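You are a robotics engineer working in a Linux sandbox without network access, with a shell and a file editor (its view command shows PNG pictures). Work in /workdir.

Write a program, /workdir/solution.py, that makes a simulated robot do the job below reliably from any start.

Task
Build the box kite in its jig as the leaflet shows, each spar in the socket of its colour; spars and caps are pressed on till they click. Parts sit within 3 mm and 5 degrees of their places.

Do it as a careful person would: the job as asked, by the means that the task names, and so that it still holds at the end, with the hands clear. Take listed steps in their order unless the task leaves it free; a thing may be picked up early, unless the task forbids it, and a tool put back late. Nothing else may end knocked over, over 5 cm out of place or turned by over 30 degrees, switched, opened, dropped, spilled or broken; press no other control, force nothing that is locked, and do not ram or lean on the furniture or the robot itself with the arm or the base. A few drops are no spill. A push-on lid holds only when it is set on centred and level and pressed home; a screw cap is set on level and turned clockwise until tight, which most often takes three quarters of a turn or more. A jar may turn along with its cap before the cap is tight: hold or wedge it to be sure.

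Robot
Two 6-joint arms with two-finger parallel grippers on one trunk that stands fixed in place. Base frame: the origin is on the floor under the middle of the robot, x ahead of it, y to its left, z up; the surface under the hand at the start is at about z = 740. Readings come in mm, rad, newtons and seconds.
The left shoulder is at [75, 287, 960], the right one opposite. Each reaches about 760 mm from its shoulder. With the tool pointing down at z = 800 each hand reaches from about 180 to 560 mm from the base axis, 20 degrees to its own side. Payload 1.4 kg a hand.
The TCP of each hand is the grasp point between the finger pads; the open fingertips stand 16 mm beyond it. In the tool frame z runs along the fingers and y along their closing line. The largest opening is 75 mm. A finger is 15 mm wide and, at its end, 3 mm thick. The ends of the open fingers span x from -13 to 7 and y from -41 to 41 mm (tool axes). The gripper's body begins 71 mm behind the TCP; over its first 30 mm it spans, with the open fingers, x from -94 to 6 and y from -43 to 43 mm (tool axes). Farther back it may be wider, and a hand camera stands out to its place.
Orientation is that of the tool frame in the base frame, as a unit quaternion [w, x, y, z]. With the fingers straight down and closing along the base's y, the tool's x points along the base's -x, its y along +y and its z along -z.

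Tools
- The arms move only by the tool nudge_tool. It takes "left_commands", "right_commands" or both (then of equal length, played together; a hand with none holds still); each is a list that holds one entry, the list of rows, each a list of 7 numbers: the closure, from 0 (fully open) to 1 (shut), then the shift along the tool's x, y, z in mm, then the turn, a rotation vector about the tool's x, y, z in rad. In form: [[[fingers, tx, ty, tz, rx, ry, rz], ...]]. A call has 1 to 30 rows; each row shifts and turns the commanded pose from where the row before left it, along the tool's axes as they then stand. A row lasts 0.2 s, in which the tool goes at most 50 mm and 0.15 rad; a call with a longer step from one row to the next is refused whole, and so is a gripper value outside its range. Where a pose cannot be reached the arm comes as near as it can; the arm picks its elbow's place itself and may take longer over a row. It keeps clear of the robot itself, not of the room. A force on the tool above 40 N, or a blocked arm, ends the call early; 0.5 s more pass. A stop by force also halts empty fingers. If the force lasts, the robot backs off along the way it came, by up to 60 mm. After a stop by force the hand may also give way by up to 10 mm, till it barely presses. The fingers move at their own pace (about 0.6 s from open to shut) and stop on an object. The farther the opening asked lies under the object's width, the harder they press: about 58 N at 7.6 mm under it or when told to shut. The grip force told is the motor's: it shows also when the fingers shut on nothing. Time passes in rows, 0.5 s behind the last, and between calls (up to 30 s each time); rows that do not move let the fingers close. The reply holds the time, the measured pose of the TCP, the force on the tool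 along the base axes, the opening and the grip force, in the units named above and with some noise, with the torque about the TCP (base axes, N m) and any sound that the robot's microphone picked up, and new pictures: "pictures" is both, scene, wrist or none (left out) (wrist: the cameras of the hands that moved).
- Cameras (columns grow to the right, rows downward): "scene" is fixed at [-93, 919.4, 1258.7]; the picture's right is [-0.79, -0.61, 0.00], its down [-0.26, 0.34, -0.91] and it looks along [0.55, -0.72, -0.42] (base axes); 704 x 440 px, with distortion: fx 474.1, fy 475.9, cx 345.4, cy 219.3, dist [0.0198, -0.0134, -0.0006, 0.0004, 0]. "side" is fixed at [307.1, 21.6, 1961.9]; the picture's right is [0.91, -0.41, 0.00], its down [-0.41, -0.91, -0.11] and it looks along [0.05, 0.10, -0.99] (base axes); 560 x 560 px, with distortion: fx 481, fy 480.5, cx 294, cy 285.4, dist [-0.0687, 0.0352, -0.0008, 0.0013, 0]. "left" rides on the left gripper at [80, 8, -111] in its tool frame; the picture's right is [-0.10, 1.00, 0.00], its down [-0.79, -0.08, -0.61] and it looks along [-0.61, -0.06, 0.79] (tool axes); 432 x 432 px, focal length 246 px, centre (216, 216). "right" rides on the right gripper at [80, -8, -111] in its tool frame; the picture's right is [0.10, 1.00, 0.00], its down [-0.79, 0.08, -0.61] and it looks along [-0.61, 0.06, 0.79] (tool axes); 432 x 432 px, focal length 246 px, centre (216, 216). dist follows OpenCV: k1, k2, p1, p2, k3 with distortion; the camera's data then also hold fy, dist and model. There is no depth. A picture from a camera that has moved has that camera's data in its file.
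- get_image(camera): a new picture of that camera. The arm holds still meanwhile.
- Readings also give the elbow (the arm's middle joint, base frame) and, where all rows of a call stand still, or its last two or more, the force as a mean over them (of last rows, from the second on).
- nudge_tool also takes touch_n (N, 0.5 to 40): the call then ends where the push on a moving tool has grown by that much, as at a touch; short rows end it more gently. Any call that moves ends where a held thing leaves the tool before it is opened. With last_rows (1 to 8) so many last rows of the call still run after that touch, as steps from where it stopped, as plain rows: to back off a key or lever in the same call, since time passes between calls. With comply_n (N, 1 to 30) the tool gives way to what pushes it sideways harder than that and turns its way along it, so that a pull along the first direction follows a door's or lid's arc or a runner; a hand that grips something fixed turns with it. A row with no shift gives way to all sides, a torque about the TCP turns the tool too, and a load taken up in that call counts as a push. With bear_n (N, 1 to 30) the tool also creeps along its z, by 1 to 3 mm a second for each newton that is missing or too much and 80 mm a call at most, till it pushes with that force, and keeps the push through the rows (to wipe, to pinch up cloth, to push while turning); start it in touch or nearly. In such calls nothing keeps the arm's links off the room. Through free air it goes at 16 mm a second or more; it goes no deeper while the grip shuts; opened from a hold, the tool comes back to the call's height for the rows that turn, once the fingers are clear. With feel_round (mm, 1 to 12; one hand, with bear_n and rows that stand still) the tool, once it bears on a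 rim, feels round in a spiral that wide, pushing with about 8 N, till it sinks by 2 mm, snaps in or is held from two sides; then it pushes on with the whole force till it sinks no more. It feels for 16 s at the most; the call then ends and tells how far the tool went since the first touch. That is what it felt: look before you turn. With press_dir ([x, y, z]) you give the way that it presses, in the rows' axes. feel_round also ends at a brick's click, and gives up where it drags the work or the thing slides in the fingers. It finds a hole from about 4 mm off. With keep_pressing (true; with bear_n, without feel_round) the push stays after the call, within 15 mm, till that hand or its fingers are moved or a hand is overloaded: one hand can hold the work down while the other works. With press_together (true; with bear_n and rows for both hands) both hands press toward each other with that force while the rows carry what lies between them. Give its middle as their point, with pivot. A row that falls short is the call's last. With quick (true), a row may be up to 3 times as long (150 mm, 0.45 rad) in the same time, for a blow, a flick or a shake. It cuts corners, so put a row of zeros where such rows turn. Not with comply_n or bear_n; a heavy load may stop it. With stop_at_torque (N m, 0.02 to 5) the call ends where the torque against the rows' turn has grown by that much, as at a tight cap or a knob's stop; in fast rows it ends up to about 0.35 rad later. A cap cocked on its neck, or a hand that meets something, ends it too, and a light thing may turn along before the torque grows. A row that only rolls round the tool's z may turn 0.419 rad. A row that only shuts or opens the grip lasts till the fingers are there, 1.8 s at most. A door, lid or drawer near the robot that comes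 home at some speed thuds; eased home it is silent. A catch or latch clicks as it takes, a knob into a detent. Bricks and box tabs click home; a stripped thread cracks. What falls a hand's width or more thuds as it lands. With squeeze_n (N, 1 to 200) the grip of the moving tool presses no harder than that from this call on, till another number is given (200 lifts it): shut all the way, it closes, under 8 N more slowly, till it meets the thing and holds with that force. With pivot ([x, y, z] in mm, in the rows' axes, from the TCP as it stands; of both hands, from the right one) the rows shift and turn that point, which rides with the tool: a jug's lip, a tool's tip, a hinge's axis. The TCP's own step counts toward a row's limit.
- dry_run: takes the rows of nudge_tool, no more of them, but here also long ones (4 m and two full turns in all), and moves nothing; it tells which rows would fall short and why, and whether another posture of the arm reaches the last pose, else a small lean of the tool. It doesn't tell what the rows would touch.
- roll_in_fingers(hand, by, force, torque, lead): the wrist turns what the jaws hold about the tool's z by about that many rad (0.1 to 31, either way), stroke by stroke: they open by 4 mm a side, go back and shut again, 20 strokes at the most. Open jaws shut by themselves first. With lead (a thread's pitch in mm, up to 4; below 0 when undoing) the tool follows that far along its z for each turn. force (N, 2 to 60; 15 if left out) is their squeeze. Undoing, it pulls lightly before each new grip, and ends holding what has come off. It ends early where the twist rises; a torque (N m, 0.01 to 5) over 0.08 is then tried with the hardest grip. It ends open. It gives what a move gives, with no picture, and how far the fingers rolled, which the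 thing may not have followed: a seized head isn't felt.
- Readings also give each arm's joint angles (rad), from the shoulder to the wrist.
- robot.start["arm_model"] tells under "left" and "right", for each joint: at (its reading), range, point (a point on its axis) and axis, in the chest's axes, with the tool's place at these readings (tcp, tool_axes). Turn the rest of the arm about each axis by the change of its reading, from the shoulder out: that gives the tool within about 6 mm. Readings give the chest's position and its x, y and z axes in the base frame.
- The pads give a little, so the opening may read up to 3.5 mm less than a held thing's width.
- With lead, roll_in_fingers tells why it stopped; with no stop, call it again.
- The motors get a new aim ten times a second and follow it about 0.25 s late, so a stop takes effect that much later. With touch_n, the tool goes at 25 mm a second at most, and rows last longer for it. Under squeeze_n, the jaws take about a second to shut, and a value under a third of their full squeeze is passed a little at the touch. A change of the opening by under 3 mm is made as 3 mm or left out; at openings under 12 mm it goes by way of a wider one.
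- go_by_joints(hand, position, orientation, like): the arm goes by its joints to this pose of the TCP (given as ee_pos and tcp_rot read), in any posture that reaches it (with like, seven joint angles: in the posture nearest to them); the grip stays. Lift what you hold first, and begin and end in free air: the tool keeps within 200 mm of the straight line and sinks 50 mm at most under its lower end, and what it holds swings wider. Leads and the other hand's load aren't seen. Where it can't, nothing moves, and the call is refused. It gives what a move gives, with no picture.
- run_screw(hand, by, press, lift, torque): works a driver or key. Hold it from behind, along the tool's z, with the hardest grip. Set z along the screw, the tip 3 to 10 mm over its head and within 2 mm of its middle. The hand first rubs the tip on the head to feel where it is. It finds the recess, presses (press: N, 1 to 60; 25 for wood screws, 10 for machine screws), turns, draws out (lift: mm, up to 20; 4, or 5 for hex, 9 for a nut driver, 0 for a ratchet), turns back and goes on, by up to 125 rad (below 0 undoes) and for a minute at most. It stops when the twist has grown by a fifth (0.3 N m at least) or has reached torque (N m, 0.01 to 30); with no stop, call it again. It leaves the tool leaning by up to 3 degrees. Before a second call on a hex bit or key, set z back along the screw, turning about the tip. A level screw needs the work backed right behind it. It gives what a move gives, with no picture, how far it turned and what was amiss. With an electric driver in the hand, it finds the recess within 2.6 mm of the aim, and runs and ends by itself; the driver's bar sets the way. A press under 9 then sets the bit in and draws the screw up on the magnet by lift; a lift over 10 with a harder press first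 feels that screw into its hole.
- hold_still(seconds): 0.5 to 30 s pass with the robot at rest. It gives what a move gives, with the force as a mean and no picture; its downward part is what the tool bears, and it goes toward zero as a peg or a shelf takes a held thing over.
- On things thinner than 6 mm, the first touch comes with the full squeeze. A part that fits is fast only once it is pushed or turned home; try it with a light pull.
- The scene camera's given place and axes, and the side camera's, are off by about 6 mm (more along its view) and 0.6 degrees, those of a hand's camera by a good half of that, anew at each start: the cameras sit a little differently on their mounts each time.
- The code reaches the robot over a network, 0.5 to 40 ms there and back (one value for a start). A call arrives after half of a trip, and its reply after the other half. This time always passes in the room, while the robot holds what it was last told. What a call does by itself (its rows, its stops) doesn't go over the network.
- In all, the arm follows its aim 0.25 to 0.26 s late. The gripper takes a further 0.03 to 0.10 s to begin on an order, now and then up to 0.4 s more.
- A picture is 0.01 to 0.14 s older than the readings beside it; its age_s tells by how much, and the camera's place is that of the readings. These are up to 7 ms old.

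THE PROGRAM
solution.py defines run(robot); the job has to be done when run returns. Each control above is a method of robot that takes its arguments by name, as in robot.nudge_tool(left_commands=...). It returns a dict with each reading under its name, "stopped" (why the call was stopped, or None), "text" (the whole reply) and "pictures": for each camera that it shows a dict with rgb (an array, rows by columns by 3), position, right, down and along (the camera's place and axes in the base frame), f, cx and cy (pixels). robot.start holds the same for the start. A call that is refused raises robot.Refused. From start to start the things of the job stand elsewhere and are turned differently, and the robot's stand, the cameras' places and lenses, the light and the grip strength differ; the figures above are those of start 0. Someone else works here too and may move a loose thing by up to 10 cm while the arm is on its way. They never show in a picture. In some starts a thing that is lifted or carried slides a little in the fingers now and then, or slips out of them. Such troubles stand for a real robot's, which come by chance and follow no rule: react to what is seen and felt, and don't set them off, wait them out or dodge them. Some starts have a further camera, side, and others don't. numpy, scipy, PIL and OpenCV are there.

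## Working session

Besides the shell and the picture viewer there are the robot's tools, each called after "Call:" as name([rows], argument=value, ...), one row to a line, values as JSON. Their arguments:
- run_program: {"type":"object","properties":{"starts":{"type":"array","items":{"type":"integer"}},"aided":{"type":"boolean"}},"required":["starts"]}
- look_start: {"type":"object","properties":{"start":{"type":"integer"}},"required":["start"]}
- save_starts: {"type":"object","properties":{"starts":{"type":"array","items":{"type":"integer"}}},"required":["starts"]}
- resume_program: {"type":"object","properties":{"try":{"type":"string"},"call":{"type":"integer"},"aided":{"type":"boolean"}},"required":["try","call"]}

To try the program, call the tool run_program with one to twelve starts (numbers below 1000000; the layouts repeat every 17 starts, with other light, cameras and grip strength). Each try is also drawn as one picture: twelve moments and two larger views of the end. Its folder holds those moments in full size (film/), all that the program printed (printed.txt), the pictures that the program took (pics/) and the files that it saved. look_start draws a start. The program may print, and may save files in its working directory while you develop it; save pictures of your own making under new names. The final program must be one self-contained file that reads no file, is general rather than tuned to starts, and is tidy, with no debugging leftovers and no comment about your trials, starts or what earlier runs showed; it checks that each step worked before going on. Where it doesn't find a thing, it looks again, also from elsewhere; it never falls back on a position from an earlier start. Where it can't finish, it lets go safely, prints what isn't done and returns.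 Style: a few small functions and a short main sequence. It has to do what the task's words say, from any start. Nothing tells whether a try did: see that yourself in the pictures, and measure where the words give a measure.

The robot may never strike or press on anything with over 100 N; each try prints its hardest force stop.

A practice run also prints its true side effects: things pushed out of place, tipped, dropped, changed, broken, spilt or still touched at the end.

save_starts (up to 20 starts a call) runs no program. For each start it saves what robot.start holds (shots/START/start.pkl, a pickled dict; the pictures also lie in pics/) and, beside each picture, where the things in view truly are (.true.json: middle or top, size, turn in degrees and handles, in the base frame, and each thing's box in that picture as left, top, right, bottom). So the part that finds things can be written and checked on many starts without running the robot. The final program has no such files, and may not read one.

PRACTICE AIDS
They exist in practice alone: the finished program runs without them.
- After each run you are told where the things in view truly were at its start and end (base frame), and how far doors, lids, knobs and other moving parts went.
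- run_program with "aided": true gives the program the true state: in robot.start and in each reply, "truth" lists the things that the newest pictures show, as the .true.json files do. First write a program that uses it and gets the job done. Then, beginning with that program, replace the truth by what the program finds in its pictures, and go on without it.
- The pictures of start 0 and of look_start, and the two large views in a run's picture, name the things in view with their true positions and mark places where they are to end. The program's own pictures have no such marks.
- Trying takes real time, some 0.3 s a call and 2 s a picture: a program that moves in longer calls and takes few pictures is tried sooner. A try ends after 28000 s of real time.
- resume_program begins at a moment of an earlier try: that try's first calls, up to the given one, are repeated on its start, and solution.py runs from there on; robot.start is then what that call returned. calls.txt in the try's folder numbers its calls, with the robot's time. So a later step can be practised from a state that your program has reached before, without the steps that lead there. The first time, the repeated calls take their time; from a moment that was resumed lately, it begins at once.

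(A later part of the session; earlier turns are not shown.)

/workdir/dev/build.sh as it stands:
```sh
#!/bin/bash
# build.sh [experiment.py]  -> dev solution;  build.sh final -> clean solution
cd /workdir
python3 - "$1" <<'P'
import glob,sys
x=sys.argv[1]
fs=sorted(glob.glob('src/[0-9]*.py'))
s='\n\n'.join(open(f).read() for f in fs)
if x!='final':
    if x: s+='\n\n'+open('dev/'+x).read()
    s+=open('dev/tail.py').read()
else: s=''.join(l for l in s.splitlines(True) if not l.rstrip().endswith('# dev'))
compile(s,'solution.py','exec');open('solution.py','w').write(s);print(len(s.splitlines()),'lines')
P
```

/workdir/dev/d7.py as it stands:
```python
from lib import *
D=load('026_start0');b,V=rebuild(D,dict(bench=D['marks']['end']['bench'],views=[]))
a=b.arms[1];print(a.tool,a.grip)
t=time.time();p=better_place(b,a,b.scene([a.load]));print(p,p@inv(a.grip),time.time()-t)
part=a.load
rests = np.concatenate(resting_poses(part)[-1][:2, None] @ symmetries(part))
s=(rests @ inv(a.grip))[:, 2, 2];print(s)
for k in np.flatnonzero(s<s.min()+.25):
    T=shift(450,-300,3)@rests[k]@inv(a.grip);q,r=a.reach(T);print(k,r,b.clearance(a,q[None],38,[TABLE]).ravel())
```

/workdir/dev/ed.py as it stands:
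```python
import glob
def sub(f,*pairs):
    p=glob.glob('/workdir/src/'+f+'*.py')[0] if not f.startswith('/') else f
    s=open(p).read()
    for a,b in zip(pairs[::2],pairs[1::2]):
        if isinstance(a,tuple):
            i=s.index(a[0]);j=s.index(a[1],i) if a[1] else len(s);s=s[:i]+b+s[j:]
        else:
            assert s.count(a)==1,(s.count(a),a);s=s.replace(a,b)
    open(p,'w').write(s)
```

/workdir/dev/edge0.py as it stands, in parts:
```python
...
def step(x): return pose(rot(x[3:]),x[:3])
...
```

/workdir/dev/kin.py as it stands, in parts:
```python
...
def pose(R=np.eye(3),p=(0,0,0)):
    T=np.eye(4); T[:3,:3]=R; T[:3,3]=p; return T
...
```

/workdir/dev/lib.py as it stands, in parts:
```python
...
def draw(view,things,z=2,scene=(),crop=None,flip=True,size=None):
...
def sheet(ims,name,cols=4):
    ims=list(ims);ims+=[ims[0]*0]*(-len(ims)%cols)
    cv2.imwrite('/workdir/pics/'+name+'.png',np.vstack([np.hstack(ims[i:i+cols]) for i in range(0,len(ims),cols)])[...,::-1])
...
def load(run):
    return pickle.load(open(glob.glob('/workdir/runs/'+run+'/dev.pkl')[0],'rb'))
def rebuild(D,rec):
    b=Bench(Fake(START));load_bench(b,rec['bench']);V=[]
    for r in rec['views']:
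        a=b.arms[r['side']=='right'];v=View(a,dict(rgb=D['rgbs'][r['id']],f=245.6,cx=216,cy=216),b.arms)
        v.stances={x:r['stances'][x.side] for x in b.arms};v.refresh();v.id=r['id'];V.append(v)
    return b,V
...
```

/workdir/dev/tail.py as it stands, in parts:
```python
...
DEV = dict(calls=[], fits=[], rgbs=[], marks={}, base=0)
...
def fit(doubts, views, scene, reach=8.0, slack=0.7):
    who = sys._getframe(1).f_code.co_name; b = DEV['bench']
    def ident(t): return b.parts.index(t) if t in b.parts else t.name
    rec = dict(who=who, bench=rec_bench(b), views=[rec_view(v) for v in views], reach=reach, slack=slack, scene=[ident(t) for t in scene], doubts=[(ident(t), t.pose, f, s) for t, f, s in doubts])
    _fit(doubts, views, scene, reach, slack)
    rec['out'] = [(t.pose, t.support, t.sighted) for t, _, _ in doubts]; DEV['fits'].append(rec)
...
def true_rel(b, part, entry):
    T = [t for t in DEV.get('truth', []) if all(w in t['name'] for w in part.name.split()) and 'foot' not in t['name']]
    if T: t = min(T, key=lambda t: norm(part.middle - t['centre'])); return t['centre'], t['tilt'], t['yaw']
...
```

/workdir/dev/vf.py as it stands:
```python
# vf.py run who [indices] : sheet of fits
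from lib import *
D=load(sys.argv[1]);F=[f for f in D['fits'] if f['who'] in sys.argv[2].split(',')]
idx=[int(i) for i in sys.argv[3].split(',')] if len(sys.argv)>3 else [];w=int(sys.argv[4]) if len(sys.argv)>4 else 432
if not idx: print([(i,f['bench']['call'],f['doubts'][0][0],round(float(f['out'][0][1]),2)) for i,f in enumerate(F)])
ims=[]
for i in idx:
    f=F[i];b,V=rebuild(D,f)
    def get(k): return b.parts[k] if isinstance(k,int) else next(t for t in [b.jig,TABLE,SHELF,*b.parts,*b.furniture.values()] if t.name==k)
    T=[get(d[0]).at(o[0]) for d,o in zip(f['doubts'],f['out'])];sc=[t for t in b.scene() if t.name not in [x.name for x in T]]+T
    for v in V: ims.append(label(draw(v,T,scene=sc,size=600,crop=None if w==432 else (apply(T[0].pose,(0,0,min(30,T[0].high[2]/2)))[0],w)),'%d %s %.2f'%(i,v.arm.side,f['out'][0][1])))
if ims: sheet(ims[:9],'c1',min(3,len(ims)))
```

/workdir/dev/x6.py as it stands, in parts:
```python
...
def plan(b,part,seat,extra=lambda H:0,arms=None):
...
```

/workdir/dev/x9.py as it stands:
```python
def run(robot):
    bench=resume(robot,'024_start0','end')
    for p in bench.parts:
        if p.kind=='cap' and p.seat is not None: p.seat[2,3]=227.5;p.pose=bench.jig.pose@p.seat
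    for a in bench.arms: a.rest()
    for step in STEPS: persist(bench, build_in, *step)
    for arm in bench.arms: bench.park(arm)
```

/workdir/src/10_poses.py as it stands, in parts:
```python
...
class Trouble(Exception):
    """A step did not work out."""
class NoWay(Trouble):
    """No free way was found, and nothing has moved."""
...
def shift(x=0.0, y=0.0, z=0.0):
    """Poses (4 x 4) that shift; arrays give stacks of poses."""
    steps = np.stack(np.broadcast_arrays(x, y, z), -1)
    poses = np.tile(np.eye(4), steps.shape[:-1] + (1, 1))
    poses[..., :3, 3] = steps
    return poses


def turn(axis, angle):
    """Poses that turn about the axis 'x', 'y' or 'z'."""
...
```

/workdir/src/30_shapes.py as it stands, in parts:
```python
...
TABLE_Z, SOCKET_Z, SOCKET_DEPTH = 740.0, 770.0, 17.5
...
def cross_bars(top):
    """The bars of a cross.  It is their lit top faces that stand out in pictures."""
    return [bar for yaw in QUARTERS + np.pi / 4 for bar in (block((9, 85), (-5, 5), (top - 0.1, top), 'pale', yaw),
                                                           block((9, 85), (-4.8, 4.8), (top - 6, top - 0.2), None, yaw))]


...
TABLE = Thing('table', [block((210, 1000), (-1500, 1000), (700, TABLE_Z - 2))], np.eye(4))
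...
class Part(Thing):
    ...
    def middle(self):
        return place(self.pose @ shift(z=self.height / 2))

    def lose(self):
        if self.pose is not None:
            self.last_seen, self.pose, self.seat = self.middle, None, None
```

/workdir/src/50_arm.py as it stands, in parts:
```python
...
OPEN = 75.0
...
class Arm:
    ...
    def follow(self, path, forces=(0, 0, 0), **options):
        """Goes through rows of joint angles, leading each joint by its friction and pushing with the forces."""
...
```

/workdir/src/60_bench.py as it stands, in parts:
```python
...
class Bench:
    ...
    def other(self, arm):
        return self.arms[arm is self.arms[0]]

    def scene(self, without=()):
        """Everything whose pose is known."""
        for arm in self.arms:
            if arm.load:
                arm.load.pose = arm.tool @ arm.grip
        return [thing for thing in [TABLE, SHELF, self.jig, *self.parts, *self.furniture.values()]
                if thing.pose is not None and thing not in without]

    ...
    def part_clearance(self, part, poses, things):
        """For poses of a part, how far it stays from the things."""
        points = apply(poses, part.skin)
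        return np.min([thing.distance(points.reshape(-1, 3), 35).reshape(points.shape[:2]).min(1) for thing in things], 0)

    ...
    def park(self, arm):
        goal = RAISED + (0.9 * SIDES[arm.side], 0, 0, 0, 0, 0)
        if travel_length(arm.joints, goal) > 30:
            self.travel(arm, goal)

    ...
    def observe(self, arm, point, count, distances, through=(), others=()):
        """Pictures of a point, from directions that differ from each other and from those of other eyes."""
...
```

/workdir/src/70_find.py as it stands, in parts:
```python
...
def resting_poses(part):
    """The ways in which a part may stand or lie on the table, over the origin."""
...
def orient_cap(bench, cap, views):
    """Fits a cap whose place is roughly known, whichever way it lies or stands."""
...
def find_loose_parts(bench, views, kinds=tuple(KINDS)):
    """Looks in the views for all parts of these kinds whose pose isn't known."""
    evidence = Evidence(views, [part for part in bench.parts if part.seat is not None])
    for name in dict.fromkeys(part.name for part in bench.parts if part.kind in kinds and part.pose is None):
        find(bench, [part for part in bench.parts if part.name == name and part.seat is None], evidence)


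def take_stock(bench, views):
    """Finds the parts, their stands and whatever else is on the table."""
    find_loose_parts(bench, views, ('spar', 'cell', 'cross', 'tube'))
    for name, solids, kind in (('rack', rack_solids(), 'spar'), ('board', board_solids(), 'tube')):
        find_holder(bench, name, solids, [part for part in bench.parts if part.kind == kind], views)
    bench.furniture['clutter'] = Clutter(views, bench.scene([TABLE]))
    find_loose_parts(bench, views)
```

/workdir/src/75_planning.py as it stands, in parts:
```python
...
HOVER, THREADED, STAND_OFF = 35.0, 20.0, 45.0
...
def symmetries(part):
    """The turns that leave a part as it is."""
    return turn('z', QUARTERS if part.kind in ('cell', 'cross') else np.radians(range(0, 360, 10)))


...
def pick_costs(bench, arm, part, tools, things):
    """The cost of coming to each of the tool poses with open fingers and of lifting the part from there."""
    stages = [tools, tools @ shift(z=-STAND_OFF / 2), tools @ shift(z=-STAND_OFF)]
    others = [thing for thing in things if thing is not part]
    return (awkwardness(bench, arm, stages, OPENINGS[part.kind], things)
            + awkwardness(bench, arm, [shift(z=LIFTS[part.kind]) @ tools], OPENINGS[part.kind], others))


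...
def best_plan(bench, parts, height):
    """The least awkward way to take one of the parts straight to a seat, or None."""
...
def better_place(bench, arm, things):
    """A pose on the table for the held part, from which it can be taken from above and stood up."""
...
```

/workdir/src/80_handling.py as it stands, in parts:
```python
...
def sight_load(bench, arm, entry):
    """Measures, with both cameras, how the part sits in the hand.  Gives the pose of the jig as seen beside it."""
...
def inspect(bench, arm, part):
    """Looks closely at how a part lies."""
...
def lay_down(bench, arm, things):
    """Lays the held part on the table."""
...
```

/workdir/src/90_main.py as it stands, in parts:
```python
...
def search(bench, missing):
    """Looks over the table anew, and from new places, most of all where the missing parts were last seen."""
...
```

```bash
cd /workdir/dev; python3 - <<'E'
from ed import sub
sub('75',('def better_place',None),'''def better_place(bench, arm, things):
    """A pose on the table for the held part, from which it can be taken from above and stood up."""
    part, (x, y, yaw) = arm.load, bench.random.uniform((270, -450, 0), (560, 550, 2 * np.pi), (6000, 3)).T
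    rests = np.concatenate(resting_poses(part)[-1][:2, None] @ symmetries(part))
    rest = rests[((rests @ inv(arm.grip))[:, 2, 2] - 0.3 * rests[:, 2, 2]).argmin()]
    spots = shift(x, y) @ turn('z', yaw)
    spots = spots[bench.part_clearance(part, spots @ rest, [thing for thing in things if thing is not TABLE]) > 25]
    costs = pick_costs(bench, arm, part, spots @ shift(z=3) @ rest @ inv(arm.grip), things)
    spots, costs = spots[np.isfinite(costs)], costs[np.isfinite(costs)]
    if not len(spots):
        raise NoWay('there is no place to lay the %s' % part.name)
    tools = spots @ shift(z=TABLE_Z + 20) @ turn('y', np.pi - 0.8 * min(rest[2, 2], 0))
    again = [pick_costs(bench, each, part, tools @ turn('z', roll), things) + 3 * abs(roll) + (each.side == 'left')
             for each in bench.arms for roll in (0, -1.2, 1.2)]
    costs += np.minimum(np.min(again, 0), 10)
    print('  better', len(spots), costs.min().round(2), np.min(again, 0)[costs.argmin()].round(2))  # dev
    return spots[costs.argmin()] @ rest
''')
E
sed -i '/^part=a.load/,$d' d7.py; python3 d7.py; ./build.sh x9.py
```

```text
[[ -0.34  -0.9    0.28 362.23]
 [ -0.7    0.44   0.56 -22.74]
 [ -0.63  -0.    -0.77 781.3 ]
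 [  0.     0.     0.     1.  ]] [[ 0.94 -0.   -0.34  5.55]
 [ 0.    1.    0.    0.  ]
 [ 0.34 -0.    0.94 -1.03]
 [ 0.    0.    0.    1.  ]]
  better 133 0.82 0.43
[[  0.16  -0.95  -0.25 295.21]
 [ -0.52  -0.3    0.8  -43.48]
 [ -0.84   0.    -0.54 754.27]
 [  0.     0.     0.     1.  ]] [[  0.24  -0.96  -0.18 293.72]
 [ -0.76  -0.3    0.58 -38.66]
 [ -0.61  -0.    -0.8  756.81]
 [  0.     0.     0.     1.  ]] 0.37840962409973145
1482 lines
```

Call:
resume_program(try="024_start0", call=500, aided=true)

```text
start 0: the program ran to its end; ended at 1616 s after 68 calls; force stops 0; side effects: bk cap3 is still touched; picture: runs/027_start0/film.png
truly, at the start (base frame, mm): spacer tube middle [444.0, -102.0, 778.0], turned -95.0 degrees; spacer tube middle [441.0, -145.0, 778.0], turned -95.0 degrees; spacer tube middle [437.0, -189.0, 778.0], turned -95.0 degrees; spacer tube middle [434.0, -233.0, 778.0], turned -95.0 degrees; red sail cell middle [329.0, 305.0, 777.0], turned -99.0 degrees; yellow sail cell middle [519.0, 346.0, 777.0], turned -92.0 degrees; head cross middle [321.0, 513.0, 748.0], turned 114.0 degrees; red long spar middle [572.0, -100.0, 876.0], turned -66.0 degrees; end cap middle [261.0, 37.0, 748.0], turned 165.0 degrees; yellow long spar middle [608.0, -181.0, 876.0], turned -66.0 degrees; end cap middle [298.0, 88.0, 748.0], turned 56.0 degrees; green long spar middle [554.0, -60.0, 876.0], turned -66.0 degrees; end cap middle [366.0, -19.0, 749.0], turned 63.0 degrees; blue long spar middle [590.0, -140.0, 876.0], turned -66.0 degrees; end cap middle [258.0, 141.0, 749.0], turned 45.0 degrees; red rung middle [326.0, -448.0, 782.0], turned -90.0 degrees
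truly, at the end (base frame, mm): spacer tube middle [486.0, 50.0, 875.0], turned -13.0 degrees; spacer tube middle [355.0, 180.0, 875.0], turned -26.0 degrees; spacer tube middle [356.0, 50.0, 875.0], turned 18.0 degrees; spacer tube middle [485.0, 179.0, 875.0], turned -149.0 degrees; red sail cell middle [421.0, 115.0, 807.0], turned -90.0 degrees; yellow sail cell middle [421.0, 115.0, 942.0], turned -90.0 degrees; head cross middle [421.0, 115.0, 988.0], turned 0.0 degrees; red long spar middle [355.0, 179.0, 881.0], turned 20.0 degrees; end cap middle [486.0, 50.0, 1008.0], turned -115.0 degrees; yellow long spar middle [356.0, 49.0, 881.0], turned -70.0 degrees; end cap middle [485.0, 180.0, 1008.0], turned 133.0 degrees; end cap middle [377.0, -4.0, 748.0], turned 49.0 degrees; end cap middle [353.0, 51.0, 1041.0], turned -89.0 degrees; foot cross middle [420.0, 115.0, 759.0], turned -90.0 degrees; parts board middle [418.0, -157.0, 752.0], turned -93.0 degrees; spar stand middle [577.0, -122.0, 768.0], turned -66.0 degrees
relocate cap right 1.32 [364. -19. 749.]
  relook [-0.1  0.3  0.2] [ 0.  -0.  -3.7] 0.91 64 [-0.4  0.2  0.2] 0.85 30
  at [ 0.9  0.6 -0.5  0.   0.1  0.2] gap 14.4 [ 1.2  0.6 -1.  -0.   0.1  0.1] lifted 14.4
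  better 110 0.85 0.43
  inspect 3 0.43 [306.3 -42.4 747.1] [ 4. 45.] ([310.0, -44.0, 748.0], 87, -55.0)
trouble: the cap is not where it should be
relocate cap right 1.76 [256. 141. 749.]
  relook [ 1.8 -0.3 -1.1] [ 2.3 -0.   0.2] 0.76 64 [ 2.2 -0.5 -1.1] 0.57 32
  at [-1.  -0.5  0.4  0.  -0.2 -0.1] gap 14.8 [-0.2 -0.4  0.8 -0.  -0.1 -0.1] lifted 14.8
  better 199 0.95 0.43
  inspect 3 0.64 [294.4 -58.8 745.9] [12. 72.] ([299.0, -60.0, 748.0], 90, 42.0)
MARK cap 0 call 550 wall 95 cpu 12
cap right -1.88 [294. -59. 746.] [-65.  -65.  227.5] [-3. -3. 19.] 30.0
  relook [ 0.8  0.2 -0.4] [-5.  -4.4  7.3] 0.6 42 [ 0.6  0.1 -0.5] 0.59 22
  at [ 0.6  0.4  3.6  0.1 -0.2  0.1] gap 21.6 [ 2.7  1.3  2.9 -0.1  0.4  0.3] lifted 21.6
  sight 3 grip [-2.8  4.1  2.3 -0.2  0.2 -0. ] 0.35 66 kite [ 1.2 -0.8  0.3 -0.   0.   0.1] 0.59 1856 rel [-2.3  6.6 17.7  0.2  0.2  0.1] true ([353.0, 51.0, 1041.0], 77, -89.0)
trouble: the cap is not seen well enough over its place
Traceback (most recent call last):
  File "solution.py", line 1479, in run
    try: _run(Spy(robot))
         ~~~~^^^^^^^^^^^^
  File "solution.py", line 1418, in run
    for step in STEPS: persist(bench, build_in, *step)
                       ~~~~~~~^^^^^^^^^^^^^^^^^^^^^^^^
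  File "solution.py", line 1394, in persist
    if step(bench, *details):
       ~~~~^^^^^^^^^^^^^^^^^
  File "solution.py", line 1379, in build_in
    put_on(bench, plan.arm, plan.seat)
    ~~~~~~^^^^^^^^^^^^^^^^^^^^^^^^^^^^
  File "solution.py", line 1260, in put_on
    tool = thread(bench, arm, shift(z=way) @ seat @ turned, min(way, THREADED))
  File "solution.py", line 1245, in thread
    tool = sight_load(bench, arm, entry) @ entry @ inv(arm.grip)
           ~~~~~~~~~~^^^^^^^^^^^^^^^^^^^
  File "solution.py", line 1222, in sight_load
    raise Trouble('the %s is not seen well enough over its place' % part.name)
<run_path>.Trouble: the cap is not seen well enough over its place
MARK end call 568 wall 126 cpu 13
```

```bash
cd /workdir/dev; cat > tt.py <<'E'
# tt.py run word : truth over time
from lib import *
D=load(sys.argv[1]);last={}
for i,(n,kw,r) in enumerate(D['calls']):
    T=[t for t in r.get('truth',[]) if sys.argv[2] in t['name']] if kw.get('pictures') else []
    new=[(t['name'][:8],*t['centre'],t['tilt'],t['yaw']) for t in T if not any(norm(np.subtract(t['centre'],k[1:4]))<float(sys.argv[3]) and abs(t['tilt']-k[4])<3 for k in last)]
    for k in new: last[k]=1
    if new: print(i+1+D['base'],r['t'],new)
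E
python3 tt.py 027_start0 'end cap' 0.5; python3 vf.py 027_start0 refine | cut -c1-1200
```

```text
506 1425.4 [('end cap', 486.0, 50.0, 1008.0, 0, -115.0), ('end cap', 485.0, 180.0, 1008.0, 0, 133.0), ('end cap', 366.0, -19.0, 749.0, 123, 63.0), ('end cap', 258.0, 141.0, 749.0, 123, 45.0)]
519 1462.3 [('end cap', 310.0, -44.0, 748.0, 87, -55.0)]
544 1543.2 [('end cap', 377.0, -4.0, 748.0, 88, 49.0), ('end cap', 299.0, -60.0, 748.0, 90, 42.0)]
563 1600.8 [('end cap', 353.0, 51.0, 1041.0, 77, -88.0)]
[(0, 508, 11, 0.91), (1, 526, 11, 0.21), (2, 526, 11, 0.16), (3, 526, 11, 0.25), (4, 526, 11, 0.15), (5, 526, 11, 0.32), (6, 526, 11, 0.23), (7, 526, 11, 0.43), (8, 526, 11, 0.39), (9, 533, 14, 0.76), (10, 550, 14, 0.21), (11, 550, 14, 0.24), (12, 550, 14, 0.3), (13, 550, 14, 0.51), (14, 550, 14, 0.34), (15, 550, 14, 0.25), (16, 550, 14, 0.64), (17, 550, 14, 0.34), (18, 554, 14, 0.6)]
```

```bash
cd /workdir/dev; cat > d8.py <<'E'
from lib import *
D=load('027_start0');F=[f for f in D['fits'] if f['who']=='refine'];ims=[]
_r=refine
def refine(b,p,v,off=4):
    _r(b,p,v,off)
    if p.support>.4: print(round(p.support,2),p.middle.round(1),np.degrees([np.arccos(p.pose[2, 2]), np.arctan2(p.pose[1, 2], p.pose[0, 2])]).round())
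for i in (1,10):
    f=F[i];b,V=rebuild(D,f);p=b.parts[f['doubts'][0][0]];print(p.middle);p.pose=None
    find_loose_parts(b,V,('cap',));p=[q for q in b.parts if q.kind=='cap' and q.pose is not None and norm(q.middle[:2]-(300,-50))<30][0]
    ims+=[draw(v,[p],size=400,crop=(p.middle,80)) for v in V]
sheet(ims,'c1',3)
E
python3 d8.py
```

```text
[303.68 -36.37 749.38]
  find cap [(0.73, [308, -44, 748]), (0.27, [187, 94, 749]), (0.27, [196, -99, 747]), (0.16, [196, -41, 748])]
[292.85 -54.25 748.22]
  find cap [(0.76, [298, -60, 748]), (0.74, [375, -4, 748]), (0.36, [194, -18, 748]), (0.17, [188, -168, 749])]
```

View /workdir/pics/c1.png

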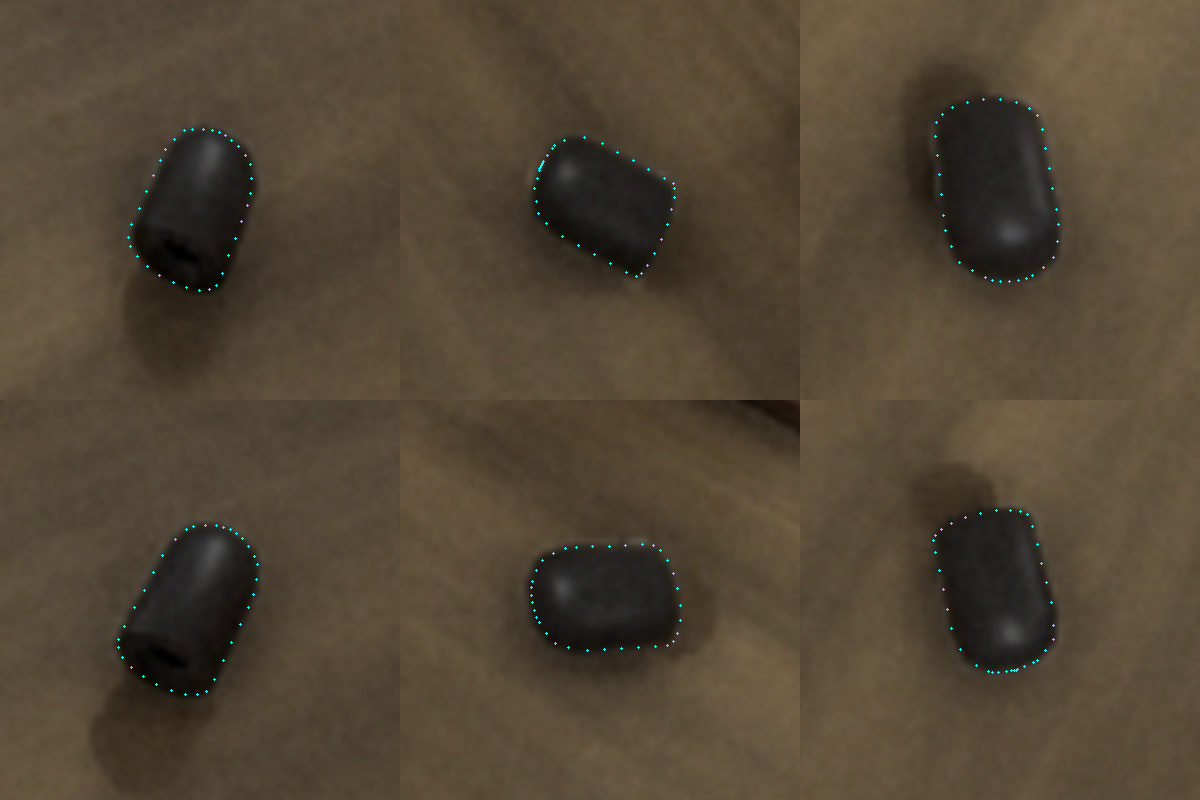

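```bash
cd /workdir/dev; python3 - <<'E'
from ed import sub
sub('80',('def inspect','def lay_down'),'''def inspect(bench, arm, part):
    """Looks closely at how a part has come to lie."""
    bench.park(bench.other(arm))
    arm.opening = OPEN
    views = bench.observe(arm, part.middle, 3, (190, 320), [part])
    part.lose()
    find_loose_parts(bench, views, [part.kind])
    if part.pose is not None: print('  inspect', len(views), part.middle.round(1), np.degrees([np.arccos(part.pose[2, 2]), np.arctan2(part.pose[1, 2], part.pose[0, 2])]).round(), true_rel(bench, part, 0))  # dev


''','''    arm.move(tool @ shift(z=-STAND_OFF), 5)
''','''    arm.move(tool @ shift(z=-STAND_OFF), 5)
    inspect(bench, arm, part)
''','''    fit([(part, shift(*part.middle), (0.7,''','''    if part.kind == 'cap':
        pose, support = part.pose, part.support
        orient_cap(bench, part, views)
        if part.support > max(support, 0.5) and part.pose[:3, 2] @ pose[:3, 2] < 0.9:
            raise Trouble('the cap lies otherwise than it seemed')
        part.pose = pose
    fit([(part, shift(*part.middle), (0.7,''','''    print('lifted', arm.gap)  # dev
''','''    print('lifted', arm.gap)  # dev
    if arm.gap < EMPTY:
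        raise Trouble('the %s is not in the hand' % part.name)
''','HARDEST_PRESS = 27\n','HARDEST_PRESS = 27                                             # N\nEMPTY = 0.6                                                    # shut fingers that stand closer hold nothing\n',
'''Gives the pose of the jig as seen beside it."""''','''Gives the jig's pose as seen beside it, or None."""''',
'''        raise Trouble('the %s is not seen well enough over its place' % part.name)
''','''        return None
''','''        tool = sight_load(bench, arm, entry) @ entry @ inv(arm.grip)
''','''        jig = sight_load(bench, arm, entry)
        if jig is None:
            continue
        tool = jig @ entry @ inv(arm.grip)
''',"""        print('  push', now, clicked, off.round(1), arm.reply[arm.side + '_wrist_force'], arm.gap)  # dev
""","","""    arm.follow([arm.aim] * (now // 2""","""    print('  push', now, clicked, off.round(1), arm.reply[arm.side + '_wrist_force'], arm.gap)  # dev
    arm.follow([arm.aim] * (now // 2""")
sub('90','''    lay_down(bench, plan.arm, [thing for thing in things if thing is not plan.part])
    inspect(bench, plan.arm, plan.part)
''','''    lay_down(bench, plan.arm, [thing for thing in things if thing is not plan.part])
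''',('def persist','def run'),'''def free_hands(bench):
    """Lays down what a hand still holds after some trouble."""
    for arm in bench.arms:
        if arm.load and arm.gap > EMPTY:
            bench.park(bench.other(arm))
            lay_down(bench, arm, bench.scene([arm.load]))
        elif arm.load:
            arm.load.pose = arm.tool @ arm.grip
            arm.load.lose()
            arm.load = None


def persist(bench, step, *details):
    """Goes on with a step, through troubles, till it is done."""
    for _ in range(14):
        try:
            free_hands(bench)
            if step(bench, *details):
                return
        except Trouble as trouble:
            print('trouble:', trouble)
    raise Trouble('too many tries have failed')


''','''    if plan := best_plan(bench, known, height):''','''    if bench.in_doubt(parts):
        search(bench, [part for part in parts if part.pose is None])
    elif plan := best_plan(bench, known, height):''','''    else:
        search(bench, parts)
''','''    else:
        DEV['searches'] = DEV.get('searches', 0) + 1; assert DEV['searches'] < 2  # dev
        search(bench, parts)
''','''    take_stock(bench, views)


def move''','''    take_stock(bench, views)
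    for part in bench.parts:
        part.just_lost = False


def move''','bench.in_doubt(parts)','any(part.just_lost and part.pose is None for part in parts)')
sub('30','''        self.seat = self.last_seen = None
''','''        self.seat, self.last_seen, self.just_lost = None, None, False
''','self.last_seen, self.pose, self.seat = self.middle, None, None','self.last_seen, self.just_lost, self.pose, self.seat = self.middle, True, None, None')
E
./build.sh ""
```

```text
1498 lines
```

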